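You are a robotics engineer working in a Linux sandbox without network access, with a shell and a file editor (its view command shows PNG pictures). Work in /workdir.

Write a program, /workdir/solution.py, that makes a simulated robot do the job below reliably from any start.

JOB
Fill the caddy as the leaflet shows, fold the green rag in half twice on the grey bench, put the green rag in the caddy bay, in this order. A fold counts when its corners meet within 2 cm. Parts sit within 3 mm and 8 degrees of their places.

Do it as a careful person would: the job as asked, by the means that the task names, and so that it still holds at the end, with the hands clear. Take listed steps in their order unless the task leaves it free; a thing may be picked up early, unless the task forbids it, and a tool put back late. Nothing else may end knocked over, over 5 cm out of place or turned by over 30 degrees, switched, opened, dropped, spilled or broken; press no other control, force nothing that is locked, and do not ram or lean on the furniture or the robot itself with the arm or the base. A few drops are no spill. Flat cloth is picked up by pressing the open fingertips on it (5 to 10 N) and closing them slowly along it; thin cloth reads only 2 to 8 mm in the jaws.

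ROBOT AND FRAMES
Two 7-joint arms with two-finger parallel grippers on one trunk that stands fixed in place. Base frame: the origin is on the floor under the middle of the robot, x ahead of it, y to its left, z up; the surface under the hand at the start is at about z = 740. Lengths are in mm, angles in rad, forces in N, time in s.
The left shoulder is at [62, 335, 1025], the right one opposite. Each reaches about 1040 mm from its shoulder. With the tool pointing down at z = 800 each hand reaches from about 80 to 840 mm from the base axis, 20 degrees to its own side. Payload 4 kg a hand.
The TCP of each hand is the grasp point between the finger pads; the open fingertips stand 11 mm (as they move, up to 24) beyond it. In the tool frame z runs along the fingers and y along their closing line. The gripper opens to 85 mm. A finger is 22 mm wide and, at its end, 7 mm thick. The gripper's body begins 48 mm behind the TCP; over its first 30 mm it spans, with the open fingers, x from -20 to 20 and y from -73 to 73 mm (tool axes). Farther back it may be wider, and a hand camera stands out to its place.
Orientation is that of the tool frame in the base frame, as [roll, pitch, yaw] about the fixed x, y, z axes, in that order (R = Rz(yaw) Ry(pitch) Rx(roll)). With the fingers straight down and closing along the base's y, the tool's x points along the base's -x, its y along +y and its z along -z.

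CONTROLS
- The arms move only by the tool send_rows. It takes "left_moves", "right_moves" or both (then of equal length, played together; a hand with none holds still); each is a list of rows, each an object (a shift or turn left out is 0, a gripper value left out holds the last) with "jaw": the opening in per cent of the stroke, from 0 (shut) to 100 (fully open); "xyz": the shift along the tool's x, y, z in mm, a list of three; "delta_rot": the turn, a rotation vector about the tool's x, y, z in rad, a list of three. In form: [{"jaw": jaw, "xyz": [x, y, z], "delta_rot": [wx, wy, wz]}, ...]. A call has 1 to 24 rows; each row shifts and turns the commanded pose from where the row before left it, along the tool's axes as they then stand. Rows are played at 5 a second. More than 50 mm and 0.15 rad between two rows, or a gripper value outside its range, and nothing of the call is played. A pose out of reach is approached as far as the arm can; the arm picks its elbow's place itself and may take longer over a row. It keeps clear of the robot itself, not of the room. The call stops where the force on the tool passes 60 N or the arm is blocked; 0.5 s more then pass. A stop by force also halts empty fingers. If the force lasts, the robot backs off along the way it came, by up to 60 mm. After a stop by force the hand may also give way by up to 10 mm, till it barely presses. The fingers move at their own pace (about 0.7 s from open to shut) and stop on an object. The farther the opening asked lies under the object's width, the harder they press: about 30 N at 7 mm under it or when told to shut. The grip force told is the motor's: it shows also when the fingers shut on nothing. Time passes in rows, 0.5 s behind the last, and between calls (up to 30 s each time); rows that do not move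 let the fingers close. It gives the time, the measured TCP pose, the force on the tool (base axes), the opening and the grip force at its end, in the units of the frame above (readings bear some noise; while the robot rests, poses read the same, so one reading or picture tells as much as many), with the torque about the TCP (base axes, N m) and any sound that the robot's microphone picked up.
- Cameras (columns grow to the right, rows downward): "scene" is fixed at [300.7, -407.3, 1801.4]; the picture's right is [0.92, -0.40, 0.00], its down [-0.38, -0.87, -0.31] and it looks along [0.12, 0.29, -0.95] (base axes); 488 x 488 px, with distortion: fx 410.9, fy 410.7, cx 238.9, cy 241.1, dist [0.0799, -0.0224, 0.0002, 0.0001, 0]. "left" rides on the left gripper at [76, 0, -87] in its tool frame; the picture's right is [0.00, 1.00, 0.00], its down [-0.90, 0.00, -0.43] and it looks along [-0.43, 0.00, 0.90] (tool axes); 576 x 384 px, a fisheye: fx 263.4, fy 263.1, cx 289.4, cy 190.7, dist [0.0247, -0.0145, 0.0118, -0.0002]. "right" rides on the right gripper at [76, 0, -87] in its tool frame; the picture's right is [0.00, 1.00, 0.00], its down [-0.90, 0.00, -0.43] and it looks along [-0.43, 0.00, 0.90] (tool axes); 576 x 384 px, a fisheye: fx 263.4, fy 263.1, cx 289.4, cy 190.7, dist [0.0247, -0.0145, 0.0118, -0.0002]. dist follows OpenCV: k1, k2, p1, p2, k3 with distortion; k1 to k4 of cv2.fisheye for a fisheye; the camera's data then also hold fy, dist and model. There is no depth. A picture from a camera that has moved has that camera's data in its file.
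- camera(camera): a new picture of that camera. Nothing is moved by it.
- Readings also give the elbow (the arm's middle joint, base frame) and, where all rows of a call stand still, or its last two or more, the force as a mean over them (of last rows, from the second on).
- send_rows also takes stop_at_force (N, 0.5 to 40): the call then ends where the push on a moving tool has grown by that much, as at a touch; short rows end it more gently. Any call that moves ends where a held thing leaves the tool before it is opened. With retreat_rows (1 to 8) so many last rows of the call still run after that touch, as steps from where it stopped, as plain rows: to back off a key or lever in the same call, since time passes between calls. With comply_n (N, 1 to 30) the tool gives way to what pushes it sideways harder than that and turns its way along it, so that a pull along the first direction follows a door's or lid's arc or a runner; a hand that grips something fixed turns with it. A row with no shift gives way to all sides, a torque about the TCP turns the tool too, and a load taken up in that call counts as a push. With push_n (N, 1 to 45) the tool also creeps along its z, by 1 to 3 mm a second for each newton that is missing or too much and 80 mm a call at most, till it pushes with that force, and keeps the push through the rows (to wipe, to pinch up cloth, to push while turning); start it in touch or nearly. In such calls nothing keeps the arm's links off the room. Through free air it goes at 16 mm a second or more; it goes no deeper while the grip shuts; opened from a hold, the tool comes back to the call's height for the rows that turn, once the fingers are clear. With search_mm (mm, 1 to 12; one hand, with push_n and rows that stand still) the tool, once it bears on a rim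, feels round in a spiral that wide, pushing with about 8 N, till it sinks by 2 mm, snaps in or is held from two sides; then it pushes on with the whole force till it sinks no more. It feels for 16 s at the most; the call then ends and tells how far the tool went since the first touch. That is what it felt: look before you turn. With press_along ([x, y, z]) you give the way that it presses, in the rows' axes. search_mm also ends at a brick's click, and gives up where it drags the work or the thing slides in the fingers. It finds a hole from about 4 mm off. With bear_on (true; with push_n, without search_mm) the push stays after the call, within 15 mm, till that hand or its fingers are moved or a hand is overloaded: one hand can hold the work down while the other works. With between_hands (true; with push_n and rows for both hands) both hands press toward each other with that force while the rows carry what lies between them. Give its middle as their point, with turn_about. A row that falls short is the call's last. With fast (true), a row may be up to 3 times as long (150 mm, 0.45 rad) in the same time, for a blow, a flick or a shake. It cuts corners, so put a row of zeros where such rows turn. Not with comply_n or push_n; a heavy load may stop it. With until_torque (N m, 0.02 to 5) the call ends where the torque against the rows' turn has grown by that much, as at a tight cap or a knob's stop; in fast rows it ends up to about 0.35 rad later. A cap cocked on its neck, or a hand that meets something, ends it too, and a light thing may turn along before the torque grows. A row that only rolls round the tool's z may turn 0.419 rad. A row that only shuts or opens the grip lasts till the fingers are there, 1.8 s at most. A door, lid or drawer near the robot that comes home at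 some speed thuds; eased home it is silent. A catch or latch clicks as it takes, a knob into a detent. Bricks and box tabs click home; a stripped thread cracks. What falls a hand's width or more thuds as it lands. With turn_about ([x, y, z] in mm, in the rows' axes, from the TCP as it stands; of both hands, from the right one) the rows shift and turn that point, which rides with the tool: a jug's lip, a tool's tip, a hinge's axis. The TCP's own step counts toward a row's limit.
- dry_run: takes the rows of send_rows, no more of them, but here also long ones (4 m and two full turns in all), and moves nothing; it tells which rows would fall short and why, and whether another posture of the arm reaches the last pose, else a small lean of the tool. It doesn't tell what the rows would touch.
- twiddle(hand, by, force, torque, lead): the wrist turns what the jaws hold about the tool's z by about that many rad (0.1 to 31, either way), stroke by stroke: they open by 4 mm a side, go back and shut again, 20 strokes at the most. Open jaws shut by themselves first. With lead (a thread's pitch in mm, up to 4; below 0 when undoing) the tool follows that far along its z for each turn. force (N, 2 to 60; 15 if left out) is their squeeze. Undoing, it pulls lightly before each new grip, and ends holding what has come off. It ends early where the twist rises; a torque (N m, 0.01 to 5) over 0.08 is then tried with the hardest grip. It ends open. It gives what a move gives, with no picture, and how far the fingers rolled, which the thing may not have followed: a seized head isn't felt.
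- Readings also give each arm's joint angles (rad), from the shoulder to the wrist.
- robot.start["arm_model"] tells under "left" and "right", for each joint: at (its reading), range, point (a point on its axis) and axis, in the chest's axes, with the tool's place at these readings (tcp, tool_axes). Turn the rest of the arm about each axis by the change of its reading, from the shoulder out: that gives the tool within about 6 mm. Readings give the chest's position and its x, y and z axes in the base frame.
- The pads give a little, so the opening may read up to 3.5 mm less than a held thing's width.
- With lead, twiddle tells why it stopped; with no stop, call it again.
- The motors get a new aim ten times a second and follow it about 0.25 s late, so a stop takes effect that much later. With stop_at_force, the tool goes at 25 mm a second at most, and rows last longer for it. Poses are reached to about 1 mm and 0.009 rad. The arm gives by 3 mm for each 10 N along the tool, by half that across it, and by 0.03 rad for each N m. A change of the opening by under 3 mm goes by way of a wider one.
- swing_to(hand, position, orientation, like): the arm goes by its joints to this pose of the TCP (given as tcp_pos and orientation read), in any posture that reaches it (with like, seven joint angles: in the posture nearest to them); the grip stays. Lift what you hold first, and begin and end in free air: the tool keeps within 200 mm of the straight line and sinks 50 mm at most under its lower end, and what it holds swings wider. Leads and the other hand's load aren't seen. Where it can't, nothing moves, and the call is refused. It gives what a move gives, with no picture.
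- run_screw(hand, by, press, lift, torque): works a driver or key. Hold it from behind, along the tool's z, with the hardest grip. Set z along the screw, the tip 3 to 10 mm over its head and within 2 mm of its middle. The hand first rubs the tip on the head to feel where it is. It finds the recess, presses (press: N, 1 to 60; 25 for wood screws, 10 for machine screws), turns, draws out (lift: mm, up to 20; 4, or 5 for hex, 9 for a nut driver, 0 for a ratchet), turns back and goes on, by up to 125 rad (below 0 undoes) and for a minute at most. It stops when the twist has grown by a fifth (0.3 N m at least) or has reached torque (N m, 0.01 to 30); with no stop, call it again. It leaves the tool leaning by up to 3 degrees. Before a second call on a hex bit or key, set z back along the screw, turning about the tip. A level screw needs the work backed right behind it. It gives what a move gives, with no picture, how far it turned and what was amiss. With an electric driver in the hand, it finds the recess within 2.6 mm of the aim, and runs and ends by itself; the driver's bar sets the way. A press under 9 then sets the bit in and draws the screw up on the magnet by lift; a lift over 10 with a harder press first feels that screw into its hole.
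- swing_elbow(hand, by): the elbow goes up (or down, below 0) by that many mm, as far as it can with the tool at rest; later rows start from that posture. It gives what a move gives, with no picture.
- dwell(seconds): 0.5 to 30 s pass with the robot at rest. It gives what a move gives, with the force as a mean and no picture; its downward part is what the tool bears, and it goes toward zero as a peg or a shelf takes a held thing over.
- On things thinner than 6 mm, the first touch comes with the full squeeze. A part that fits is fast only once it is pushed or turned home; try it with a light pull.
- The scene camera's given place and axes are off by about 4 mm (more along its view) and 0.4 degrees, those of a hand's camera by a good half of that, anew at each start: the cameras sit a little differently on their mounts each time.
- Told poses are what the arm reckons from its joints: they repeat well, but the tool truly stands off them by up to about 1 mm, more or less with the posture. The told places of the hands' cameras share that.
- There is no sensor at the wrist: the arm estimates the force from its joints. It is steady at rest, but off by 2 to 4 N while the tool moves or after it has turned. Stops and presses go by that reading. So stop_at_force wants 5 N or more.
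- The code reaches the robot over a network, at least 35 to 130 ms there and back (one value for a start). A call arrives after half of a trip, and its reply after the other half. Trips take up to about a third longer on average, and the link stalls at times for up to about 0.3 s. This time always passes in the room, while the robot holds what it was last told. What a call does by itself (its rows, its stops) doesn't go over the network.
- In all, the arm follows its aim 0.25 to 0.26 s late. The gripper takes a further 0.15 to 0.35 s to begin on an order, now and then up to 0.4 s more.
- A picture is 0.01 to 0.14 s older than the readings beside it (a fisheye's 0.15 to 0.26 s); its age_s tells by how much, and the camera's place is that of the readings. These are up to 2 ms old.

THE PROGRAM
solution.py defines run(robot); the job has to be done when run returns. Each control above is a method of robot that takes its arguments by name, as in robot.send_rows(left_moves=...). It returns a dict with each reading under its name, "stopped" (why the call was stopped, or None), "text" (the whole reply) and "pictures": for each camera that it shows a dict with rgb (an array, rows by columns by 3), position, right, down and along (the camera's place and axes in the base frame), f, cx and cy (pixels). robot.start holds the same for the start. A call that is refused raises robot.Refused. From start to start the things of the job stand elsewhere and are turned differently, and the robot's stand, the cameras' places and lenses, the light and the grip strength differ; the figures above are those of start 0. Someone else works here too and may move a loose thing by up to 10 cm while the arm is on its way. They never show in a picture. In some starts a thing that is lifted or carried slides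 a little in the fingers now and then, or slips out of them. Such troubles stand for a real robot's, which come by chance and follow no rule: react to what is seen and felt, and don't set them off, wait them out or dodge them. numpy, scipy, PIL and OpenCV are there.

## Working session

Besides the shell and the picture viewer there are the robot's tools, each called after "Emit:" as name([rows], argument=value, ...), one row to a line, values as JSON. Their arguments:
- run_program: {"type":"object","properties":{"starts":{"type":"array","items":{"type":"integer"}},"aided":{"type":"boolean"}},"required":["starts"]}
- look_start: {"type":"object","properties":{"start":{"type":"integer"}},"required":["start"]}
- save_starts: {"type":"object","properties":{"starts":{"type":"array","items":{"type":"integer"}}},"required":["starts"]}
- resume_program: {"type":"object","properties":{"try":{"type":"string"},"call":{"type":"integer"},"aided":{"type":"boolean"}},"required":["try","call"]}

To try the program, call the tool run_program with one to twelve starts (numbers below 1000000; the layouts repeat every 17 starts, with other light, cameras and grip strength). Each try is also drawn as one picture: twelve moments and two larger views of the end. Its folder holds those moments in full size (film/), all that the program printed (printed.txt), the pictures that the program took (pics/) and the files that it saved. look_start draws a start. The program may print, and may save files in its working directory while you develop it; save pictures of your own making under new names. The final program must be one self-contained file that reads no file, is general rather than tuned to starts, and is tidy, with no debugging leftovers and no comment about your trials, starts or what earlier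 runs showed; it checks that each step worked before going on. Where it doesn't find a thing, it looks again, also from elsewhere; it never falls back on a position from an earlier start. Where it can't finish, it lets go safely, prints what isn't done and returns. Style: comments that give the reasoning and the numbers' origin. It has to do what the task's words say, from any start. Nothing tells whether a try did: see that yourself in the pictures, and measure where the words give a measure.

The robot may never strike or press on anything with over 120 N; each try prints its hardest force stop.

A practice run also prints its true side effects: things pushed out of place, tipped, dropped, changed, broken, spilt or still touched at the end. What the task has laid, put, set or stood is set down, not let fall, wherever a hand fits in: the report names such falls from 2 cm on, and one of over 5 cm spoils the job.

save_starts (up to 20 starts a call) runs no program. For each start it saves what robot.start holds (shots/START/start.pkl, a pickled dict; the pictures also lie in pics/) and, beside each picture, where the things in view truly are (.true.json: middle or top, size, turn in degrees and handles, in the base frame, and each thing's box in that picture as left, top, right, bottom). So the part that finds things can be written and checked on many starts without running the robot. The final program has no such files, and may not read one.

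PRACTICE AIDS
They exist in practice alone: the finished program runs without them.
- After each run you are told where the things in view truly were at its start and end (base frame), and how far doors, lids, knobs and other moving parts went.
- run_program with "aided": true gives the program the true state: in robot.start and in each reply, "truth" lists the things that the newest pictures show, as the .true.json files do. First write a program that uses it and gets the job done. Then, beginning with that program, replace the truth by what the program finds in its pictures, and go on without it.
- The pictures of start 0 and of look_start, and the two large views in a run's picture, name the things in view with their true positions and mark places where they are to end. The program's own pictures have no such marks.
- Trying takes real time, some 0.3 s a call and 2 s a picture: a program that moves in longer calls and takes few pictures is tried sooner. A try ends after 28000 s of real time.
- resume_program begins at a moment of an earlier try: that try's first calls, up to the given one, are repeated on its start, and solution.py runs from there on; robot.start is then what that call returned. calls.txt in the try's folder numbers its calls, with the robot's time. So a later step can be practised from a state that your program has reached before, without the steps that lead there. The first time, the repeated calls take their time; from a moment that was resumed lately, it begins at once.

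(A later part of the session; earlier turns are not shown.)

```bash
cd /workdir/dev; cat old/p50_rag_v4.py
```

```text
# ---------------------------------------------------------- seeing the rag

# The rag's print: six cells a side, each a green field and then a pale line, so
# that one of any two opposite edges ends in a pale hem.
RAG, CELL, LINE = 297.0, 49.5, 7.0


def tints(view):
    """Log ratios green/red and green/blue, zero on grey things, and log brightness."""
    rgb = cv2.GaussianBlur(view.rgb.astype(np.float32), (0, 0), 0.7) + 6
    red, green, blue = np.moveaxis(np.log(rgb), 2, 0)
    a, b = green - red, green - blue
    grey = (np.abs(a) < 0.22) & (np.abs(b) < 0.25) & (rgb[..., 1] > 60)
    return a - np.median(a[grey]), b - np.median(b[grey]), green


class Corner:
    """One of the rag's own corners, with its edges ahead and back along the outline."""

    def __init__(self, p, ahead, back):
        self.p, self.ahead, self.back = p, ahead, back


class Sheet:
    """The rag as one picture shows it, mapped onto the surface under it."""

    def __init__(self, view, z=BENCH + 2):
        self.view, self.z = view, z
        self.rgb = view.rgb.astype(np.float32)
        self.green = np.minimum(*tints(view)[:2])
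        origin = np.array([100.0, -600.0, z])
        x, y = np.meshgrid(np.arange(900.0), np.arange(1400.0), indexing="ij")
        green = self.read(self.green, origin + np.dstack([x, y, 0 * x]))
        core = cv2.erode((green > 0.14).astype(np.uint8), np.ones((9, 9))) > 0
        if core.sum() < 800:
            raise Trouble("the rag is not in view")
        self.level = float(np.median(green[core]))
        mask = cv2.morphologyEx((green > 0.45 * self.level).astype(np.uint8), cv2.MORPH_OPEN,
                                np.ones((3, 3)))
        mask = cv2.morphologyEx(mask, cv2.MORPH_CLOSE,  # bridges the pale lines
                                cv2.getStructuringElement(cv2.MORPH_ELLIPSE, (21, 21)))
        line = max(cv2.findContours(mask, cv2.RETR_EXTERNAL, cv2.CHAIN_APPROX_NONE)[0],
                   key=cv2.contourArea)
        self.area = cv2.contourArea(line)
        self.origin, self.mask = origin, cv2.drawContours(0 * mask, [line], 0, 1, -1)
        rows, columns = np.nonzero(self.mask[::2, ::2])
        self.points = origin + 2.0 * np.column_stack([rows, columns, 0 * rows])
        self.middle = self.points.mean(0)
        ring = ndimage.gaussian_filter1d(line[:, 0, ::-1].astype(float), 1.5, axis=0, mode="wrap")
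        if cv2.contourArea(ring.astype(np.float32), True) < 0:
            ring = ring[::-1]
        ring = np.vstack([ring, ring[:1]])
        run = np.append(0, np.cumsum(np.linalg.norm(np.diff(ring, axis=0), axis=1)))
        at = np.arange(0, run[-1], 2.0)  # anticlockwise, a point every 2 mm
        self.outline = origin + np.column_stack([np.interp(at, run, ring[:, 0]),
                                                 np.interp(at, run, ring[:, 1]), 0 * at])

    def read(self, image, points):
        return sample(image, self.view.project(points))

    def profile(self, image, p, u, steps, half_width):
        """Values at p + steps * u, as the median over a band across u."""
        across = np.arange(-half_width, half_width + 1, 2.0)[:, None, None] * np.cross(UP, u)
        return np.median(self.read(image, p + np.asarray(steps)[:, None] * u + across), axis=0)

    def along(self, i):
        return self.outline[np.asarray(i) % len(self.outline)]

    def end(self, u):
        """The farthest point along u, and the way into the cloth from there."""
        p = self.outline[np.argmax(self.outline @ u)]
        near = self.points[np.linalg.norm(self.points - p, axis=1) < 55]
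        return p, unit(near.mean(0) - p)

    def corners(self):
        """Square bends of the outline where the print starts as it does at an edge."""
        def edge(i, j):
            points = self.along(np.arange(i, j, np.sign(j - i)))
            _, spread, axes = np.linalg.svd(points - points.mean(0), full_matrices=False)
            way = axes[0] * np.sign(axes[0] @ (points[-1] - points[0]))
            return points.mean(0), way, spread[1] / np.sqrt(len(points))

        def cell(p, u, v):
            g = self.profile(self.green, p + 22 * u, v, np.arange(64.0), 15)
            return (min(g[6:35].min(), g[55:].max()) - g[39:52].min()) / max(np.median(g[6:35]), 0.05)

        i = np.arange(len(self.outline))
        a, b = self.along(i + 12) - self.outline, self.along(i - 12) - self.outline
        inner = np.arctan2(np.cross(a, b)[:, 2], (a * b).sum(1)) % (2 * np.pi)
        found = []
        for k in i[(inner == ndimage.minimum_filter1d(inner, 15, mode="wrap")) & (inner < 2.1)]:
            (p, u, bent_u), (q, v, bent_v) = edge(k + 3, k + 26), edge(k - 3, k - 26)
            if abs(u @ v) > 0.35 or max(bent_u, bent_v) > 2.2:
                continue
            p = p + u * np.linalg.solve(np.column_stack([u, -v])[:2], (q - p)[:2])[0]
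            if min(cell(p, u, v), cell(p, v, u)) > 0.35 and norm(p - self.outline[k]) < 9:
                found.append(Corner(p, u, v))
        return found

    def covers(self, points):
        return sample(self.mask, (np.asarray(points) - self.origin)[..., 1::-1]) > 0

    def runs(self):
        """Stretches of the outline that follow a thread, as (first, last) index.

        There the pale lines meet the outline squarely and a cell apart.
        """
        count = len(self.outline)
        i = np.arange(count)
        tangent = self.along(i + 8) - self.along(i - 8)
        tangent /= np.linalg.norm(tangent, axis=1)[:, None]
        depth = np.arange(5, 34, 4.0)[:, None]
        bands = np.array([self.read(self.green, self.outline[:, None] + depth * way[:, None])
                          for way in np.cross(UP, tangent) + np.multiply.outer([0, -0.17, 0.17], tangent)])
        pale, field = bands.max(2).min(0), np.median(bands[0], axis=1)
        beside = np.minimum(np.roll(field, 7), np.roll(field, -7))
        lines = i[(pale == ndimage.minimum_filter1d(pale, 21, mode="wrap")) & (pale < 0.72 * beside)
                  & (beside > 0.6 * self.level)]

        def linked(a, b):
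            chord = self.along(b) - self.along(a)
            return (abs(norm(chord) - CELL) < 9 and (b - a) % count < 32
                    and min(unit(chord) @ tangent[a], unit(chord) @ tangent[b]) > 0.95)

        def reach(a, step):
            beyond = self.along(a + step * np.arange(26)) - self.along(a)
            straight = np.abs(np.cross(beyond, tangent[a % count])[:, 2]) < 4 + np.arange(26) / 8
            return a + step * (np.argmin(np.append(straight, False)) - 1)

        links = {a: b for a, b in zip(lines, np.roll(lines, -1)) if linked(a, b)}
        found = []
        for first in set(links) - set(links.values()):
            last = first
            while last in links:
                last = links[last]
            found.append((reach(first, -1), reach(first + (last - first) % count, 1)))
        return found

    def inset(self, i, step, ridge):
        """The first place from outline point i on where a pinch has both fingers on the cloth."""
        inward = np.cross(UP, ridge)
        fingers = np.array([way * 26 * inward + x * ridge for way in (-1, 1) for x in (-8, 8)])
        for k in range(9, 40):
            p = self.along(i + step * k) + 32 * inward
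            if self.covers(p + fingers).all():
                return p
        return None

    def pale_line(self, p, u, within=9):
        """The middle of the pale line that crosses the way u near p, or None."""
        steps = np.arange(-within - 6, within + 6.1, 0.5)
        g = ndimage.gaussian_filter1d(self.profile(self.green, p, u, steps, 14), 3)
        k = int(np.argmin(g))
        if abs(steps[k]) > within or g[k] > 0.72 * min(g[:k].max(), g[k:].max()):
            return None
        return p + steps[k] * u

    def border(self, p, u, half_width=14):
        """Where the green ends on the way u from p, a point within 40 mm of that edge."""
        steps = np.arange(-40, 40, 0.5)
        g = self.profile(self.green, p, u, steps, half_width)
        green = np.nonzero(g > 0.62 * self.level)[0]
        if not len(green):
            raise Trouble("the rag's edge is not where its outline is")
        return p + steps[green.max()] * u

    def near_corner(self, guess, out, n):
        """The green's corner near a guess, where an end facing `out` meets the edge facing -n."""
        p, q = self.border(guess + 35 * n, out, 24), self.border(guess - 35 * out, -n, 24)
        return p + n * ((q - p) @ n)

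    def hem(self, a, b):
        """Width of pale cloth outside the green along the edge a to b, in line widths."""
        u, steps = np.cross(unit(b - a), UP), np.arange(-56, 19.0)
        starts = [self.border(p, u) for p in np.linspace(a, b, 14)[2:-2]]
        rgb = np.median([self.profile(self.rgb, p, u, steps, 14) for p in starts], axis=0)
        green, bench = rgb[26:46].mean(0), rgb[-5:].mean(0)
        pale = rgb[:22][np.argmax(rgb[:22, 0])]
        shares = np.linalg.lstsq(np.column_stack([pale - bench, green - bench]), (rgb - bench).T,
                                 rcond=None)[0][0]
        return float(shares[55:65].sum() / max(shares[:22].sum(), 1.0))

    def rectangle(self):
        """Middle, long axis, the two side lengths and the share of it that is green."""
        middle, size, angle = cv2.minAreaRect(self.outline[:, :2].astype(np.float32))
        axis = heading(np.radians(angle) + (np.pi / 2 if size[1] > size[0] else 0))
        return at_height(middle, self.z), axis, max(size), min(size), self.area / np.prod(size)

    def midline(self, first, last):
        """Ends of the middle line that runs beside a stretch of the outline.

        None unless that is a whole free edge and the cloth is flat to well beyond
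        the line: full width, and the printed lines at their pitch.
        """
        if last - first < 125:
            return None
        edge = self.along(np.arange(first + 8, last - 7))
        e = unit(edge[-20:].mean(0) - edge[:20].mean(0))
        n = np.cross(UP, e)
        local = (self.points - edge.mean(0)) @ np.column_stack([e, n])
        low, high = np.percentile(local[(local[:, 1] > 20) & (local[:, 1] < 200), 0], [0.5, 99.5])
        covered = ((local > [low, 0]) & (local < [high, 235])).all(1).sum() * 4 / ((high - low) * 235)
        if abs(high - low - (RAG - LINE)) > 13 or covered < 0.93:
            return None
        a, b = (edge.mean(0) + x * e for x in (low, high))
        hem = self.hem(a, b) > 0.45
        ends = []
        for corner, out in ((a, -e), (b, e)):
            p = self.border(corner - 27 * out, -n) - LINE / 2 * n
            if not self.covers([p + 250 * n]).all():  # a deeper flap would not drop open
                return None
            for _ in range(3):
                p = self.pale_line(p + CELL * n, n, 6)
                if p is None:
                    return None
            # The middle is one border of the third line: the one away from the hem.
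            ends.append(self.border(p + 20 * n, out, 10) - n * (20 + (LINE if hem else -LINE) / 2))
        return ends if abs(norm(ends[1] - ends[0]) - (RAG - LINE)) < 14 else None


# -------------------------------------------------------- handling the rag

class Hold:
    """A pinch at a point of the bench: the fingertips slide and raise a pleat along `ridge`."""

    WIDTH = 48.0

    def __init__(self, hand, p, ridge, tilt=np.zeros(3)):
        self.hand, self.p, self.ridge = hand, at_height(p, BENCH), ridge
        side = angle_of(ridge)
        self.side = side + np.pi * (abs(wrap(side - hand.bearing(p))) > 2.5)
        self.leaning = {"along": self.side, "tilt": tilt}

        def place(R):
            lean = R[2, 0]  # a leaning fingertip touches with a corner, 11 mm off its middle
            return self.p + 4 * UP - R @ [-11 * np.clip(lean / 0.15, -1, 1), 0, finger_length(self.WIDTH)]

        self.tcp, self.R = hand.least_lean(place, self.side, **self.leaning)

    def moved(self, by):
        return Hold(self.hand, self.p + by, self.ridge, self.leaning["tilt"])


class RagWork:
    """Spreads the rag, folds it twice and lays it in the bay."""

    PLEAT = 24.0  # half of a pinch's opening stands between the pads
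    JUT = 26.0  # how far an end that is to be gripped juts over the bench's side
    # Jaw readings: a layer squeezes to 1.1 mm, and a pleat or a folded edge has two.
    HELD, MANY = 1.4, 3.4

    def __init__(self, rig, site):
        self.rig, self.site = rig, site
        self.left, self.right = rig.hands
        # The free part of the bench, left of the caddy and not too near the left shoulder.
        self.near = max(site.front + 35, 330)
        self.low, self.high = site.caddy.left, site.left
        self.mid = min(self.low + 235, (self.low + self.high) / 2 + 5)

    # -- moves

    def look_down(self, hand, target, distance, side=0.0):
        hand.go(hand.shifted(UP * max(900 - hand.tip[2], 0), jaw=60), hand.aim(target, distance, side))
        return Sheet(hand.look())

    def see(self, x, y, distance, room=170):
        """Look down with the left hand's camera; the right hand makes so much room."""
        left, right = self.left, self.right
        for hand in (right, left):
            if hand.tip[2] < 800:
                self.rise([hand], 810 - hand.tip[2])
        aside = right.tip_at(np.array([self.near + 60, max(self.low - room, -520), 1050]), 0.6, jaw=60)
        if norm(right.p - aside.p) > 20:
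            right.go(right.shifted(UP * max(930 - right.tip[2], 0) - 20 * LEFT), aside)
        return self.look_down(left, np.array([x, y, BENCH]), distance)

    def pinch(self, holds, push):
        """Close on the cloth and lift it a little."""
        rig, open_ = self.rig, 100 * Hold.WIDTH / Hand.STROKE
        high = 220 if max(h.hand.tip[2] for h in holds) > BENCH + 120 else 45
        rig.go({h.hand: [h.hand.tip_at(h.p + high * UP, h.side, jaw=h.WIDTH, tilt=h.leaning["tilt"]),
                         h.hand.tip_at(h.p + 30 * UP, h.side, **h.leaning),
                         Goal(h.tcp, h.R, speed=60)] for h in holds}, touching=["bench"])
        rig.send({h.hand: [{"jaw": open_}] * 3 for h in holds}, push_n=push)
        closing = [{"jaw": jaw} for jaw in (*np.linspace(open_, 0, 9), 0)]
        rig.send({h.hand: closing for h in holds}, push_n=push)
        self.rise([h.hand for h in holds], 18, 70)
        rig.send({h.hand: [{"jaw": 0}] for h in holds})

    def take(self, *holds, push=6.5, aside=None):
        """Pinch till every hand has the cloth.

        A miss is tried again with more push. If `aside` gives each hand a shift,
        so is a pinch of several layers: that much aside, and with less push.
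        """
        holds, pushes = {h.hand: h for h in holds}, dict.fromkeys((h.hand for h in holds), push)
        self.pinch(holds.values(), push)
        for hand, hold in holds.items():
            for retry in range(2):
                if hand.width < self.HELD:
                    pushes[hand] += 1.5
                elif aside and hand.width > self.MANY and not retry:
< truncated lines 305-323 >
...ip_off(self, hand, width=13):
        """Open, the lower finger staying where it is, and draw a slanted hand back from under the cloth."""
        up = hand.R[:, 1] * np.sign(hand.R[2, 1]) * (width - 13) / 2
        hand.go(Goal(hand.p + up / 2, jaw=width / 2), Goal(hand.p + up, jaw=width), touching=["bench", "bay"])
        hand.grip(width)
        back = -40 * hand.R[:, 2]
        hand.go(hand.shifted(back, 50), hand.shifted(back + 60 * UP), touching=["bench", "bay"])

    @staticmethod
    def apart(span):
        """The lean that keeps the hands' bodies clear of each other at a span."""
        return float(np.interp(span, [90, 200], [0.36, 0.0]))

    def abreast(self, span, *places, left_at=None):
        """Both hands, `span` apart across the robot, through (x, height, speed).

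        From where they stand they wheel round their middle, so the span is kept.
        """
        left, right = self.left, self.right
        y = max(self.mid, self.low + 50 + span / 2) if left_at is None else left_at - span / 2
        stops = [(np.array([x, y, BENCH + z]), np.pi / 2, speed) for x, z, speed in places]
        middle, angle = (left.tip + right.tip) / 2, angle_of(left.tip - right.tip)
        for t in np.linspace(1, 0, int(abs(angle - np.pi / 2) / 0.4) + 2)[1:-1]:
            stops.insert(0, (middle + t * (stops[-len(places)][0] - middle),
                             angle + t * (np.pi / 2 - angle), places[0][2]))
        self.rig.go({hand: [hand.tip_at(p + way * span / 2 * heading(side), side, speed,
                                        tilt=toward(-way * heading(side), self.apart(span)))
                            for p, side, speed in stops]
                     for hand, way in ((left, 1), (right, -1))}, touching=["bench"])

    def lay_out(self, hang, start, left_at=None):
        """Lift what both hands hold, draw it taut and lay it down trailing.

        The hands go forward a little faster than down, so that the lower edge
        is drawn back flat as it lands.
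        """
        rig, left, right = self.rig, self.left, self.right
        span = max(norm(left.tip - right.tip) - 10, 88)
        self.rise(rig.hands, 70)
        self.abreast(span, (start + 20, hang + 55, 180))
        pull = [{"xyz": (left.R.T @ LEFT * 10).tolist()}] * int((430 - span) / 10 + 1)
        taut = rig.send({left: pull}, stop_at_force=5.5)
        span = max(norm(left.tip - right.tip) - 7, 88)
        if not taut or min(left.width, right.width) < 0.6:
            raise Trouble("the rag slipped")
        self.abreast(span, (start - 15, hang + 40, 150), left_at=left_at)
        rig.wait(1.0)
        self.abreast(span, (start - 5, hang + 15, 120), (start + hang + 30, 13, 120), left_at=left_at)

    def on_bench(self, p):
        return p[0] > self.site.front + 25 and p[1] < self.high - 25

    def across(self, a, b):
        """Pinches for both hands at two points, with the pleats on their line.

        The left arm can reach over the right one, but not the other way round.
        """
        a, b = sorted((a, b), key=lambda p: -p @ heading(1.0))
        e, lean = unit(a - b), self.apart(norm(a - b))
        if e @ heading(1.0) < 0.2 or norm(a - b) < 90 or not (self.on_bench(a) and self.on_bench(b)):
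            raise Blocked("the two places do not suit the hands")
        return Hold(self.left, a, e, tilt=toward(-e, lean)), Hold(self.right, b, e, tilt=toward(e, lean))

    # -- spreading

    def draw_out(self, ends):
        """Hang the rag from the first end that the left hand can take, and lay it down trailing.

        Gives the place and the way from which it was drawn; the hand still holds.
        """
        left = self.left
        for p, inward in ends:
            with contextlib.suppress(Blocked):
                if self.on_bench(p + 32 * inward):
                    self.take(Hold(left, p + 32 * inward, -inward))
                    break
        else:
            raise Trouble("no end of the rag can be taken")
        # The rag hangs up to 400 mm long; on a narrow bench it is laid askew.
        side = np.arcsin(np.clip((self.high - self.low - 30) / 450, 0.6, 0.97))
        way, first = heading(side), np.array([self.near + 30, self.low + 60, BENCH])
        over = np.array([self.near + 110, self.mid, 960])
        left.go(left.shifted(30 * UP + 30 * unit(over - left.tip), 100), left.tip_at(over),
                left.tip_at(first + 70 * way + 420 * UP, side), left.tip_at(first + 415 * UP, side, 100),
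                touching=["bench"])
        self.rig.wait(0.8)
        left.go(left.tip_at(first + 450 * way + 20 * UP, speed=150))
        return first, way

    def open_up(self, sheet, attempt):
        """Get two neighbouring corners into the hands and lay the rag down from them.

        Whatever hangs lowest is a corner, and it trails last when the rag is laid
        down. Hung from one place, that gives a first corner; hung taut between
        that place and this corner, it gives one of the corner's neighbours.
        """
        left, right = self.left, self.right
        ends = [(c.p, unit(c.ahead + c.back)) for c in sheet.corners()][attempt % 3:]
        first, way = self.draw_out(ends + [sheet.end(heading(2.4 * (attempt + k))) for k in range(8)])
        if left.width > self.MANY:  # the pinch has kept folds together
            self.let_go(left)
            sheet = self.look_down(left, first + 170 * way, 480)
            self.draw_out([sheet.end(-heading(angle_of(way) + off)) for off in (0, 0.5, -0.5)])
        tip, inward = self.look_down(right, first + 130 * way, 380, 0.6).end(-way)
        self.take(Hold(right, tip + 32 * inward, inward))
        self.lay_out(245, self.near - 10)
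        self.let_go(left)
        sheet = self.look_down(left, np.array([self.near + 140, right.tip[1] + 200, BENCH]), 480)
        if sheet.area < 0.65 * RAG ** 2:
            tip, inward = sheet.end(-AHEAD)
            edge = unit((tip - right.tip) * [1, 1, 0])
            inward = np.cross(UP, edge) * np.sign(np.cross(UP, edge) @ inward)
            ridge = heading(min(angle_of(edge) % (2 * np.pi), 2.0))  # the wrist turns no farther
            self.take(Hold(left, tip - 20 * edge + 30 * inward, ridge), aside={left: 6 * edge})
            self.lay_out(245, self.near - 10)
        self.let_go(*[hand for hand in self.rig.hands if hand.width < 20])

    def rehang(self, sheet):
        """Hang the rag from the edge that has trailed and lay it down anew; tells whether it could."""
        for first, last in sorted(sheet.runs(), key=lambda run: run[0] - run[1]):
            e = unit(sheet.along(last) - sheet.along(first))
            a, b = sheet.inset(first, 1, e), sheet.inset(last, -1, e)
            if e[1] < -0.7 and last - first > 85 and a is not None and b is not None:
                with contextlib.suppress(Blocked):
                    flap = np.clip(RAG - 2 * (last - first), 10, 60) * e  # what the edge lacks is folded in
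                    self.take(*self.across(a, b), aside={self.left: flap, self.right: -flap})
                    self.lay_out(245, self.near - 10)
                    self.let_go(self.left, self.right)
                    return True
        return False

    def spread(self, tries=0):
        """Work the rag flat; gives the holds on its middle line.

        Once it is open, so many `tries` are spent on its near edge.
        """
        for attempt in range(20):
            try:
                sheet = self.see(self.near + 155, self.mid, 510)
                for run in sheet.runs():
                    ends = sheet.midline(*run)
                    if ends:
                        with contextlib.suppress(Blocked):
                            return self.middle_holds(*ends)
                tries -= 1
                if tries < 0 or not self.rehang(sheet):
                    self.open_up(sheet, attempt)
                    tries = 3
            except Trouble as trouble:
                self.recover(trouble)
        raise Trouble("the rag could not be spread")

    def recover(self, trouble):
        """Set down whatever the hands hold, on the free part of the bench."""
        print("rag:", trouble)
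        rig = self.rig
        high = [hand for hand in rig.hands if 0.5 < hand.width < 15 and hand.tip[2] > BENCH + 60]
        for hand in rig.hands:
            if hand not in high:
                hand.grip(45)
        with contextlib.suppress(Trouble):
            if len(high) == 2:
                self.abreast(max(norm(self.left.tip - self.right.tip) - 10, 88), (self.near + 230, 20, 150))
            elif high:
                hand, way = high[0], high[0] is self.left
                down = np.array([self.near + 200, self.mid + (90 if way else -90), BENCH + 30])
                hand.go(hand.tip_at(at_height(down, hand.tip[2]) - 120 * AHEAD), hand.tip_at(down, speed=150))
        for hand in high:
            hand.grip(45)

    # -- folding

    def middle_holds(self, a, b):
        e = unit(b - a)
        # The half that lands first goes round the outside of the bend and comes
        # out some mm short, so it is given that much more.
        shift = np.cross(UP, e) * np.sign(np.cross(UP, e)[0]) * -3
        return self.across(a + 20 * e + shift, b - 20 * e + shift)

    def fold_once(self, holds):
        """Lift the flat cloth by its middle line: the halves hang side by side."""
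        self.take(*holds)
        self.lay_out(RAG / 2 - self.PLEAT, self.site.front + 50, left_at=self.high + 5)
        self.let_go(self.left, self.right, sweep=AHEAD)

    def half(self):
        """The once-folded rag: sheet, middle, and the way along the crease."""
        sheet = self.see(self.site.front + 150, self.high - 100, 300, room=600)
        middle, axis, long, short, filled = sheet.rectangle()
        if not (RAG - 20 < long < RAG + 10 and RAG / 2 - 16 < short < RAG / 2 + 11 and filled > 0.9):
            raise Trouble(f"the first fold came out {long:.0f} by {short:.0f} mm")
        return sheet, middle, axis * np.sign(axis[1])

    def take_overhang(self, edge, out):
        """Grip the cloth that juts over the bench at `edge`, one finger from below.

        On the bench a fingertip rides over the lowest layer; here it gets under all.
        """
        left, side, width = self.left, angle_of(np.cross(out, UP)), 80.0
        jut = edge[1] - self.high

        def goal(y, z, width, speed):  # for the tip of the lower pad
            pad = at_height(edge, BENCH + z) + (y - jut) * out
            pose = left.least_lean(lambda R: pad - R @ [0, -width / 2, finger_length(width)], side,
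                                   along=side, tilt=toward(-out, 0.9))
            return Goal(*pose, jaw=width, speed=speed)

        under = -0.8 * jut - 16  # the slanted pad then passes beneath the cloth's edge
        left.go(goal(jut + 22, 170, width, 200), goal(jut + 22, 30, width, 200),
                goal(jut + 22, under, width, 100))
        left.go(goal(11, under, width, 50), goal(6, 2, width, 50),
                *[goal(5, 2, w, 50) for w in np.linspace(width, 0, 11)[1:]], touching=["bench"])
        left.grip(0)
        if left.width < self.HELD:
            raise Trouble("the fingers missed the rag's end")

    def rolled(self, point, way, roll, side, speed=90):
        """The goal for the left fingertips at a point, with the wrist tipped along a way."""
        return self.left.tip_at(point, side, speed, along=side, tilt=toward(-way, roll))

    def fold_again(self):
        """Carry the half's left end over onto the right one.

        It is first drawn out so far that the new crease comes to jut over the
        bench's side: only there can all four layers be gripped as they lie.
        """
        left = self.left
        sheet, middle, e = self.half()
        n = np.cross(e, UP)
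        free, taken = (sheet.near_corner(middle + way * RAG / 2 * e - RAG / 4 * n, way * e, n) for way in (-1, 1))
        # The pale hem lies outside the green that was measured, at one end or the other.
        hem = LINE * (sheet.hem(free + 115 * n, free + 5 * n) > 0.45)
        self.take_overhang(taken + ACROSS * n, e)
        side, across, length = left.side, (left.tip - taken) @ n, (left.tip - free) @ e + hem
        origin = at_height(left.tip + e * (self.high - left.tip[1]) / e[1], BENCH)

        def at(y, z, roll, speed=90):
            return self.rolled(origin + y * e + z * UP, e, roll, side, speed)

        left.go(at(15, 35, 0.7), at(DRAW, 95, 0.3), at(60, 108, 0.1), at(self.JUT + 10, 110, 0.0), touching=["bench"])
        guess = origin + (self.JUT - RAG / 2) * e - across * n
        free = Sheet(left.look()).near_corner(guess, -e, n)
        origin = at_height(free, BENCH) + across * n + (RAG - length - hem) * e
        left.go(at(88, 98, -0.3), at(38, 62, -0.8), at(6, 36, -0.9), at(-LAST, 19, -0.9), touching=["bench"])
        self.slip_off(left)

    def quarter(self):
        sheet = self.see(self.site.front + 150, self.high - 50, 280, room=600)
        middle, axis, long, short, filled = sheet.rectangle()
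        if not (short > RAG / 2 - 20 and long < RAG / 2 + 14 and filled > 0.88):
            raise Trouble(f"the second fold came out {long:.0f} by {short:.0f} mm")
        return sheet, middle, axis

    # -- stowing

    def bay_goals(self, way, side, hang):
        """Down behind the bay's wall, and along a way over it and across the bay, the rag trailing."""
        def at(x, z, roll=0.0, speed=90):
            return self.rolled(self.site.caddy.bay + x * way + z * UP, way, roll, side, speed)

        return [at(-125, hang + 170, speed=160), at(-125, hang + 12, speed=130), at(-85, hang + 5),
                at(-40, hang - 22, BROLL / 3), at(15, 48, BROLL), at(hang - RAG / 4 - 10, 17, BROLL)]

    def stow(self):
        """Take the folded rag by its last crease and lay it in the bay."""
        left = self.left
        sheet, middle, axis = self.quarter()
        out = min((axis, -axis, np.cross(UP, axis), np.cross(axis, UP)), key=lambda u: -u[1])
        self.take_overhang(sheet.border(middle + RAG / 4 * out, out, 40), out)
        hang = (left.tip - sheet.border(middle - RAG / 4 * out, -out, 40)) @ out
        left.go(self.rolled(left.tip + 55 * UP, out, 0.6, left.side), left.tip_at(left.tip + 300 * UP),
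                touching=["bench"])
        ways = sorted((heading(self.site.caddy.yaw + k * np.pi / 2) for k in (1, -1)), key=lambda u: u @ heading(-0.5))
        for flip, way in itertools.product((-1, 1), ways):
            with contextlib.suppress(Blocked):
                goals = self.bay_goals(way, angle_of(way) + flip * np.pi / 2, hang)
                self.rig.rows({left: goals}, touching=["bay"])
                break
        else:
            raise Trouble("the hand does not fit into the bay")
        left.go(*goals[:2])
        self.rig.wait(1.0)
        left.go(*goals[2:], touching=["bay"])
        self.slip_off(left, 32)
```

```bash
cd /workdir/dev; sed -n 205,420p p50_rag.py
```

```text
        if abs(high - low - (RAG - LINE)) > 13 or covered < 0.93:
            return None
        a, b = (edge.mean(0) + x * e for x in (low, high))
        hem = self.hem(a, b) > 0.45
        ends = []
        for corner, out in ((a, -e), (b, e)):
            p = self.border(corner - 27 * out, -n) - LINE / 2 * n
            if not self.covers([p + 250 * n]).all():  # a deeper flap would not drop open
                return None
            for _ in range(3):
                p = self.pale_line(p + CELL * n, n, 6)
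                if p is None:
                    return None
            # The middle is one border of the third line: the one away from the hem.
            ends.append(self.border(p + 20 * n, out, 10) - n * (20 + (LINE if hem else -LINE) / 2))
        return ends if abs(norm(ends[1] - ends[0]) - (RAG - LINE)) < 14 else None


# -------------------------------------------------------- handling the rag

class Hold:
    """A grip on cloth at a point of the bench; what is gripped stands along `ridge`.

    In a pinch both fingertips slide and raise a pleat. In a scoop, the finger on
    the side `scoop` starts on the bench, rides over the lowest layer's edge and
    turns the next one up against the other finger.
    """

    def __init__(self, hand, p, ridge, tilt=np.zeros(3), scoop=None):
        self.hand, self.p, self.ridge, self.scoop = hand, at_height(p, BENCH), ridge, scoop
        self.width = 48.0 if scoop is None else 40.0
        side = angle_of(ridge)
        self.side = side + np.pi * (abs(wrap(side - hand.bearing(p))) > 2.5)
        self.leaning = {"along": self.side, "tilt": tilt if scoop is None else tilt + toward(-scoop, 0.17)}

        def place(R):  # a leaning fingertip touches with a corner, 11 mm off its middle
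            touch = R @ [-11 * np.clip(R[2, 0] / 0.15, -1, 1), 0, finger_length(self.width)]
            return self.p + (4 if scoop is None else 7) * UP - touch

        self.tcp, self.R = hand.least_lean(place, self.side, **self.leaning)

    def closing(self):
        rows = [{"jaw": 100 * w / Hand.STROKE} for w in (*np.linspace(self.width, 0, 9), 0)]
        if self.scoop is not None:  # the hand follows, a row late as the fingers are
            for row in rows[2:]:
                row["xyz"] = (self.R.T @ -self.scoop * self.width / 16).tolist()
        return rows


class RagWork:
    """Spreads the rag, folds it twice and lays it in the bay."""

    PLEAT = 24.0  # half of a pinch's opening stands between the pads
    JUT = 26.0  # how far an end that is to be gripped juts over the bench's side
    # Jaw readings: a layer squeezes to 1.1 mm, and a pleat or a folded edge has two.
    LAYER, HELD, MANY = 0.8, 1.4, 3.4

    def __init__(self, rig, site):
        self.rig, self.site = rig, site
        self.left, self.right = rig.hands
        # The free part of the bench, left of the caddy and not too near the left shoulder.
        self.near = max(site.front + 35, 330)
        self.low, self.high = site.caddy.left, site.left
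        self.mid = min(self.low + 235, (self.low + self.high) / 2 + 5)

    # -- moves

    def look_down(self, hand, target, distance, side=0.0):
        hand.go(hand.shifted(UP * max(900 - hand.tip[2], 0), jaw=60), hand.aim(target, distance, side))
        return Sheet(hand.look())

    def see(self, x, y, distance, room=170):
        """Look down with the left hand's camera; the right hand makes so much room."""
        left, right = self.left, self.right
        for hand in (right, left):
            if hand.tip[2] < 800:
                self.rise([hand], 810 - hand.tip[2])
        aside = right.tip_at(np.array([self.near + 60, max(self.low - room, -520), 1050]), 0.6, jaw=60)
        if norm(right.p - aside.p) > 20:
            right.go(right.shifted(UP * max(930 - right.tip[2], 0) - 20 * LEFT), aside)
        return self.look_down(left, np.array([x, y, BENCH]), distance)

    def close_on(self, holds, push):
        """Close on the cloth and lift it a little."""
        rig = self.rig
        high = 220 if max(h.hand.tip[2] for h in holds) > BENCH + 120 else 45
        rig.go({h.hand: [h.hand.tip_at(h.p + high * UP, h.side, jaw=h.width, tilt=h.leaning["tilt"]),
                         h.hand.tip_at(h.p + 30 * UP, h.side, **h.leaning),
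                         Goal(h.tcp, h.R, speed=60)] for h in holds}, touching=["bench"])
        rig.send({h.hand: h.closing()[:1] * 3 for h in holds}, push_n=push)
        rig.send({h.hand: h.closing() for h in holds}, push_n=push)
        self.rise([h.hand for h in holds], 18, 70)
        rig.send({h.hand: [{"jaw": 0}] for h in holds})

    def take(self, *holds):
        """Pinch till every hand has the cloth; a miss is tried again with more push."""
        self.close_on(holds, 6.5)
        for hold, push in itertools.product(holds, (8, 9.5)):
            if hold.hand.width < self.HELD:
                hold.hand.grip(hold.width)
                self.close_on([hold], push)
        if min(hold.hand.width for hold in holds) < self.HELD:
            raise Trouble("the fingers missed the cloth")

    def peel(self, hand, edge, inward, ridge, tilt=np.zeros(3)):
        """Take a single layer at an edge, where a pinch would often take two."""
        self.close_on([Hold(hand, edge + 8 * inward, ridge, tilt, scoop=-inward)], 6)
        if hand.width < self.LAYER:  # there was only one
            hand.grip(48)
            self.take(Hold(hand, edge + 32 * inward, ridge, tilt))

    def rise(self, hands, by, speed=150):
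        self.rig.go({hand: [hand.shifted(by * UP, speed)] for hand in hands}, touching=["bench"])

    def let_go(self, *hands, sweep=np.zeros(3), width=32):
        """Open and rise; a sweep first tips a standing crease over."""
        self.rig.send({hand: [{"jaw": 100 * width / Hand.STROKE}] for hand in hands})
        shift = sweep + 2 * UP
        self.rig.go({hand: [hand.shifted(shift, 80), hand.shifted(shift + 70 * UP)] for hand in hands},
                    touching=["bench", "bay"])

    def slip_off(self, hand):
        """Open a little and draw a slanted hand back from under the cloth."""
        hand.grip(13)
        back = -40 * hand.R[:, 2]
        hand.go(hand.shifted(back, 50), hand.shifted(back + 60 * UP), touching=["bench"])

    @staticmethod
    def apart(span):
        """The lean that keeps the hands' bodies clear of each other at a span."""
        return float(np.interp(span, [90, 200], [0.36, 0.0]))

    def abreast(self, span, *places, left_at=None):
        """Both hands, `span` apart across the robot, through (x, height, speed).

        From where they stand they wheel round their middle, so the span is kept.
        """
        left, right = self.left, self.right
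        y = max(self.mid, self.low + 50 + span / 2) if left_at is None else left_at - span / 2
        stops = [(np.array([x, y, BENCH + z]), np.pi / 2, speed) for x, z, speed in places]
        middle, angle = (left.tip + right.tip) / 2, angle_of(left.tip - right.tip)
        for t in np.linspace(1, 0, int(abs(angle - np.pi / 2) / 0.4) + 2)[1:-1]:
            stops.insert(0, (middle + t * (stops[-len(places)][0] - middle),
                             angle + t * (np.pi / 2 - angle), places[0][2]))
        self.rig.go({hand: [hand.tip_at(p + way * span / 2 * heading(side), side, speed,
                                        tilt=toward(-way * heading(side), self.apart(span)))
                            for p, side, speed in stops]
                     for hand, way in ((left, 1), (right, -1))}, touching=["bench"])

    def lay_out(self, hang, start, end, left_at=None):
        """Lift what both hands hold, draw it taut and lay it down trailing, from x = start to end.

        The hands go on a little faster than down, so that the lower edge is
        drawn flat as it lands.
        """
        rig, left, right, way = self.rig, self.left, self.right, np.sign(end - start)
        span = max(norm(left.tip - right.tip) - 10, 88)
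        self.rise(rig.hands, 70)
        self.abreast(span, (start + 25 * way, hang + 55, 180))
        pull = [{"xyz": (left.R.T @ LEFT * 10).tolist()}] * int((430 - span) / 10 + 1)
        taut = rig.send({left: pull}, stop_at_force=5.5)
        span = max(norm(left.tip - right.tip) - 7, 88)
        if not taut or min(left.width, right.width) < 0.6:
            raise Trouble("the rag slipped")
        self.abreast(span, (start - 10 * way, hang + 40, 150), left_at=left_at)
        rig.wait(1.0)
        self.abreast(span, (start, hang + 15, 120), (end, 13, 120), left_at=left_at)

    def on_bench(self, p):
        return p[0] > self.site.front + 25 and p[1] < self.high - 25

    def across(self, a, b):
        """Pinches for both hands at two points, with the pleats on their line.

        The left arm can reach over the right one, but not the other way round.
        """
        a, b = sorted((a, b), key=lambda p: -p @ heading(1.0))
        e, lean = unit(a - b), self.apart(norm(a - b))
        if e @ heading(1.0) < 0.2 or norm(a - b) < 90 or not (self.on_bench(a) and self.on_bench(b)):
            raise Blocked("the two places do not suit the hands")
        return Hold(self.left, a, e, tilt=toward(-e, lean)), Hold(self.right, b, e, tilt=toward(e, lean))

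    # -- spreading

    def draw_out(self, ends):
        """Hang the rag from the first end that the left hand can take, and lay it down trailing.

        Gives the place and the way from which it was drawn; the hand still holds.
        """
        left = self.left
        for p, inward in ends:
            with contextlib.suppress(Blocked):
                if self.on_bench(p + 32 * inward):
                    self.take(Hold(left, p + 32 * inward, -inward))
                    break
        else:
            raise Trouble("no end of the rag can be taken")
        # The rag hangs up to 400 mm long; on a narrow bench it is laid askew.
        side = np.arcsin(np.clip((self.high - self.low - 30) / 450, 0.6, 0.97))
        way, first = heading(side), np.array([self.near + 30, self.low + 60, BENCH])
        over = np.array([self.near + 110, self.mid, 960])
        left.go(left.shifted(30 * UP + 30 * unit(over - left.tip), 100), left.tip_at(over),
                left.tip_at(first + 70 * way + 420 * UP, side), left.tip_at(first + 415 * UP, side, 100),
                touching=["bench"])
        self.rig.wait(0.8)
        left.go(left.tip_at(first + 450 * way + 20 * UP, speed=150))
        return first, way

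    def open_up(self, sheet, attempt):
        """Get two neighbouring corners into the hands and lay the rag down from them.

        Whatever hangs lowest is a corner, and it trails last when the rag is laid
        down. Hung from one place, that gives a first corner; hung taut between
        that place and this corner, it gives one of the corner's neighbours.
        """
        left, right = self.left, self.right
```

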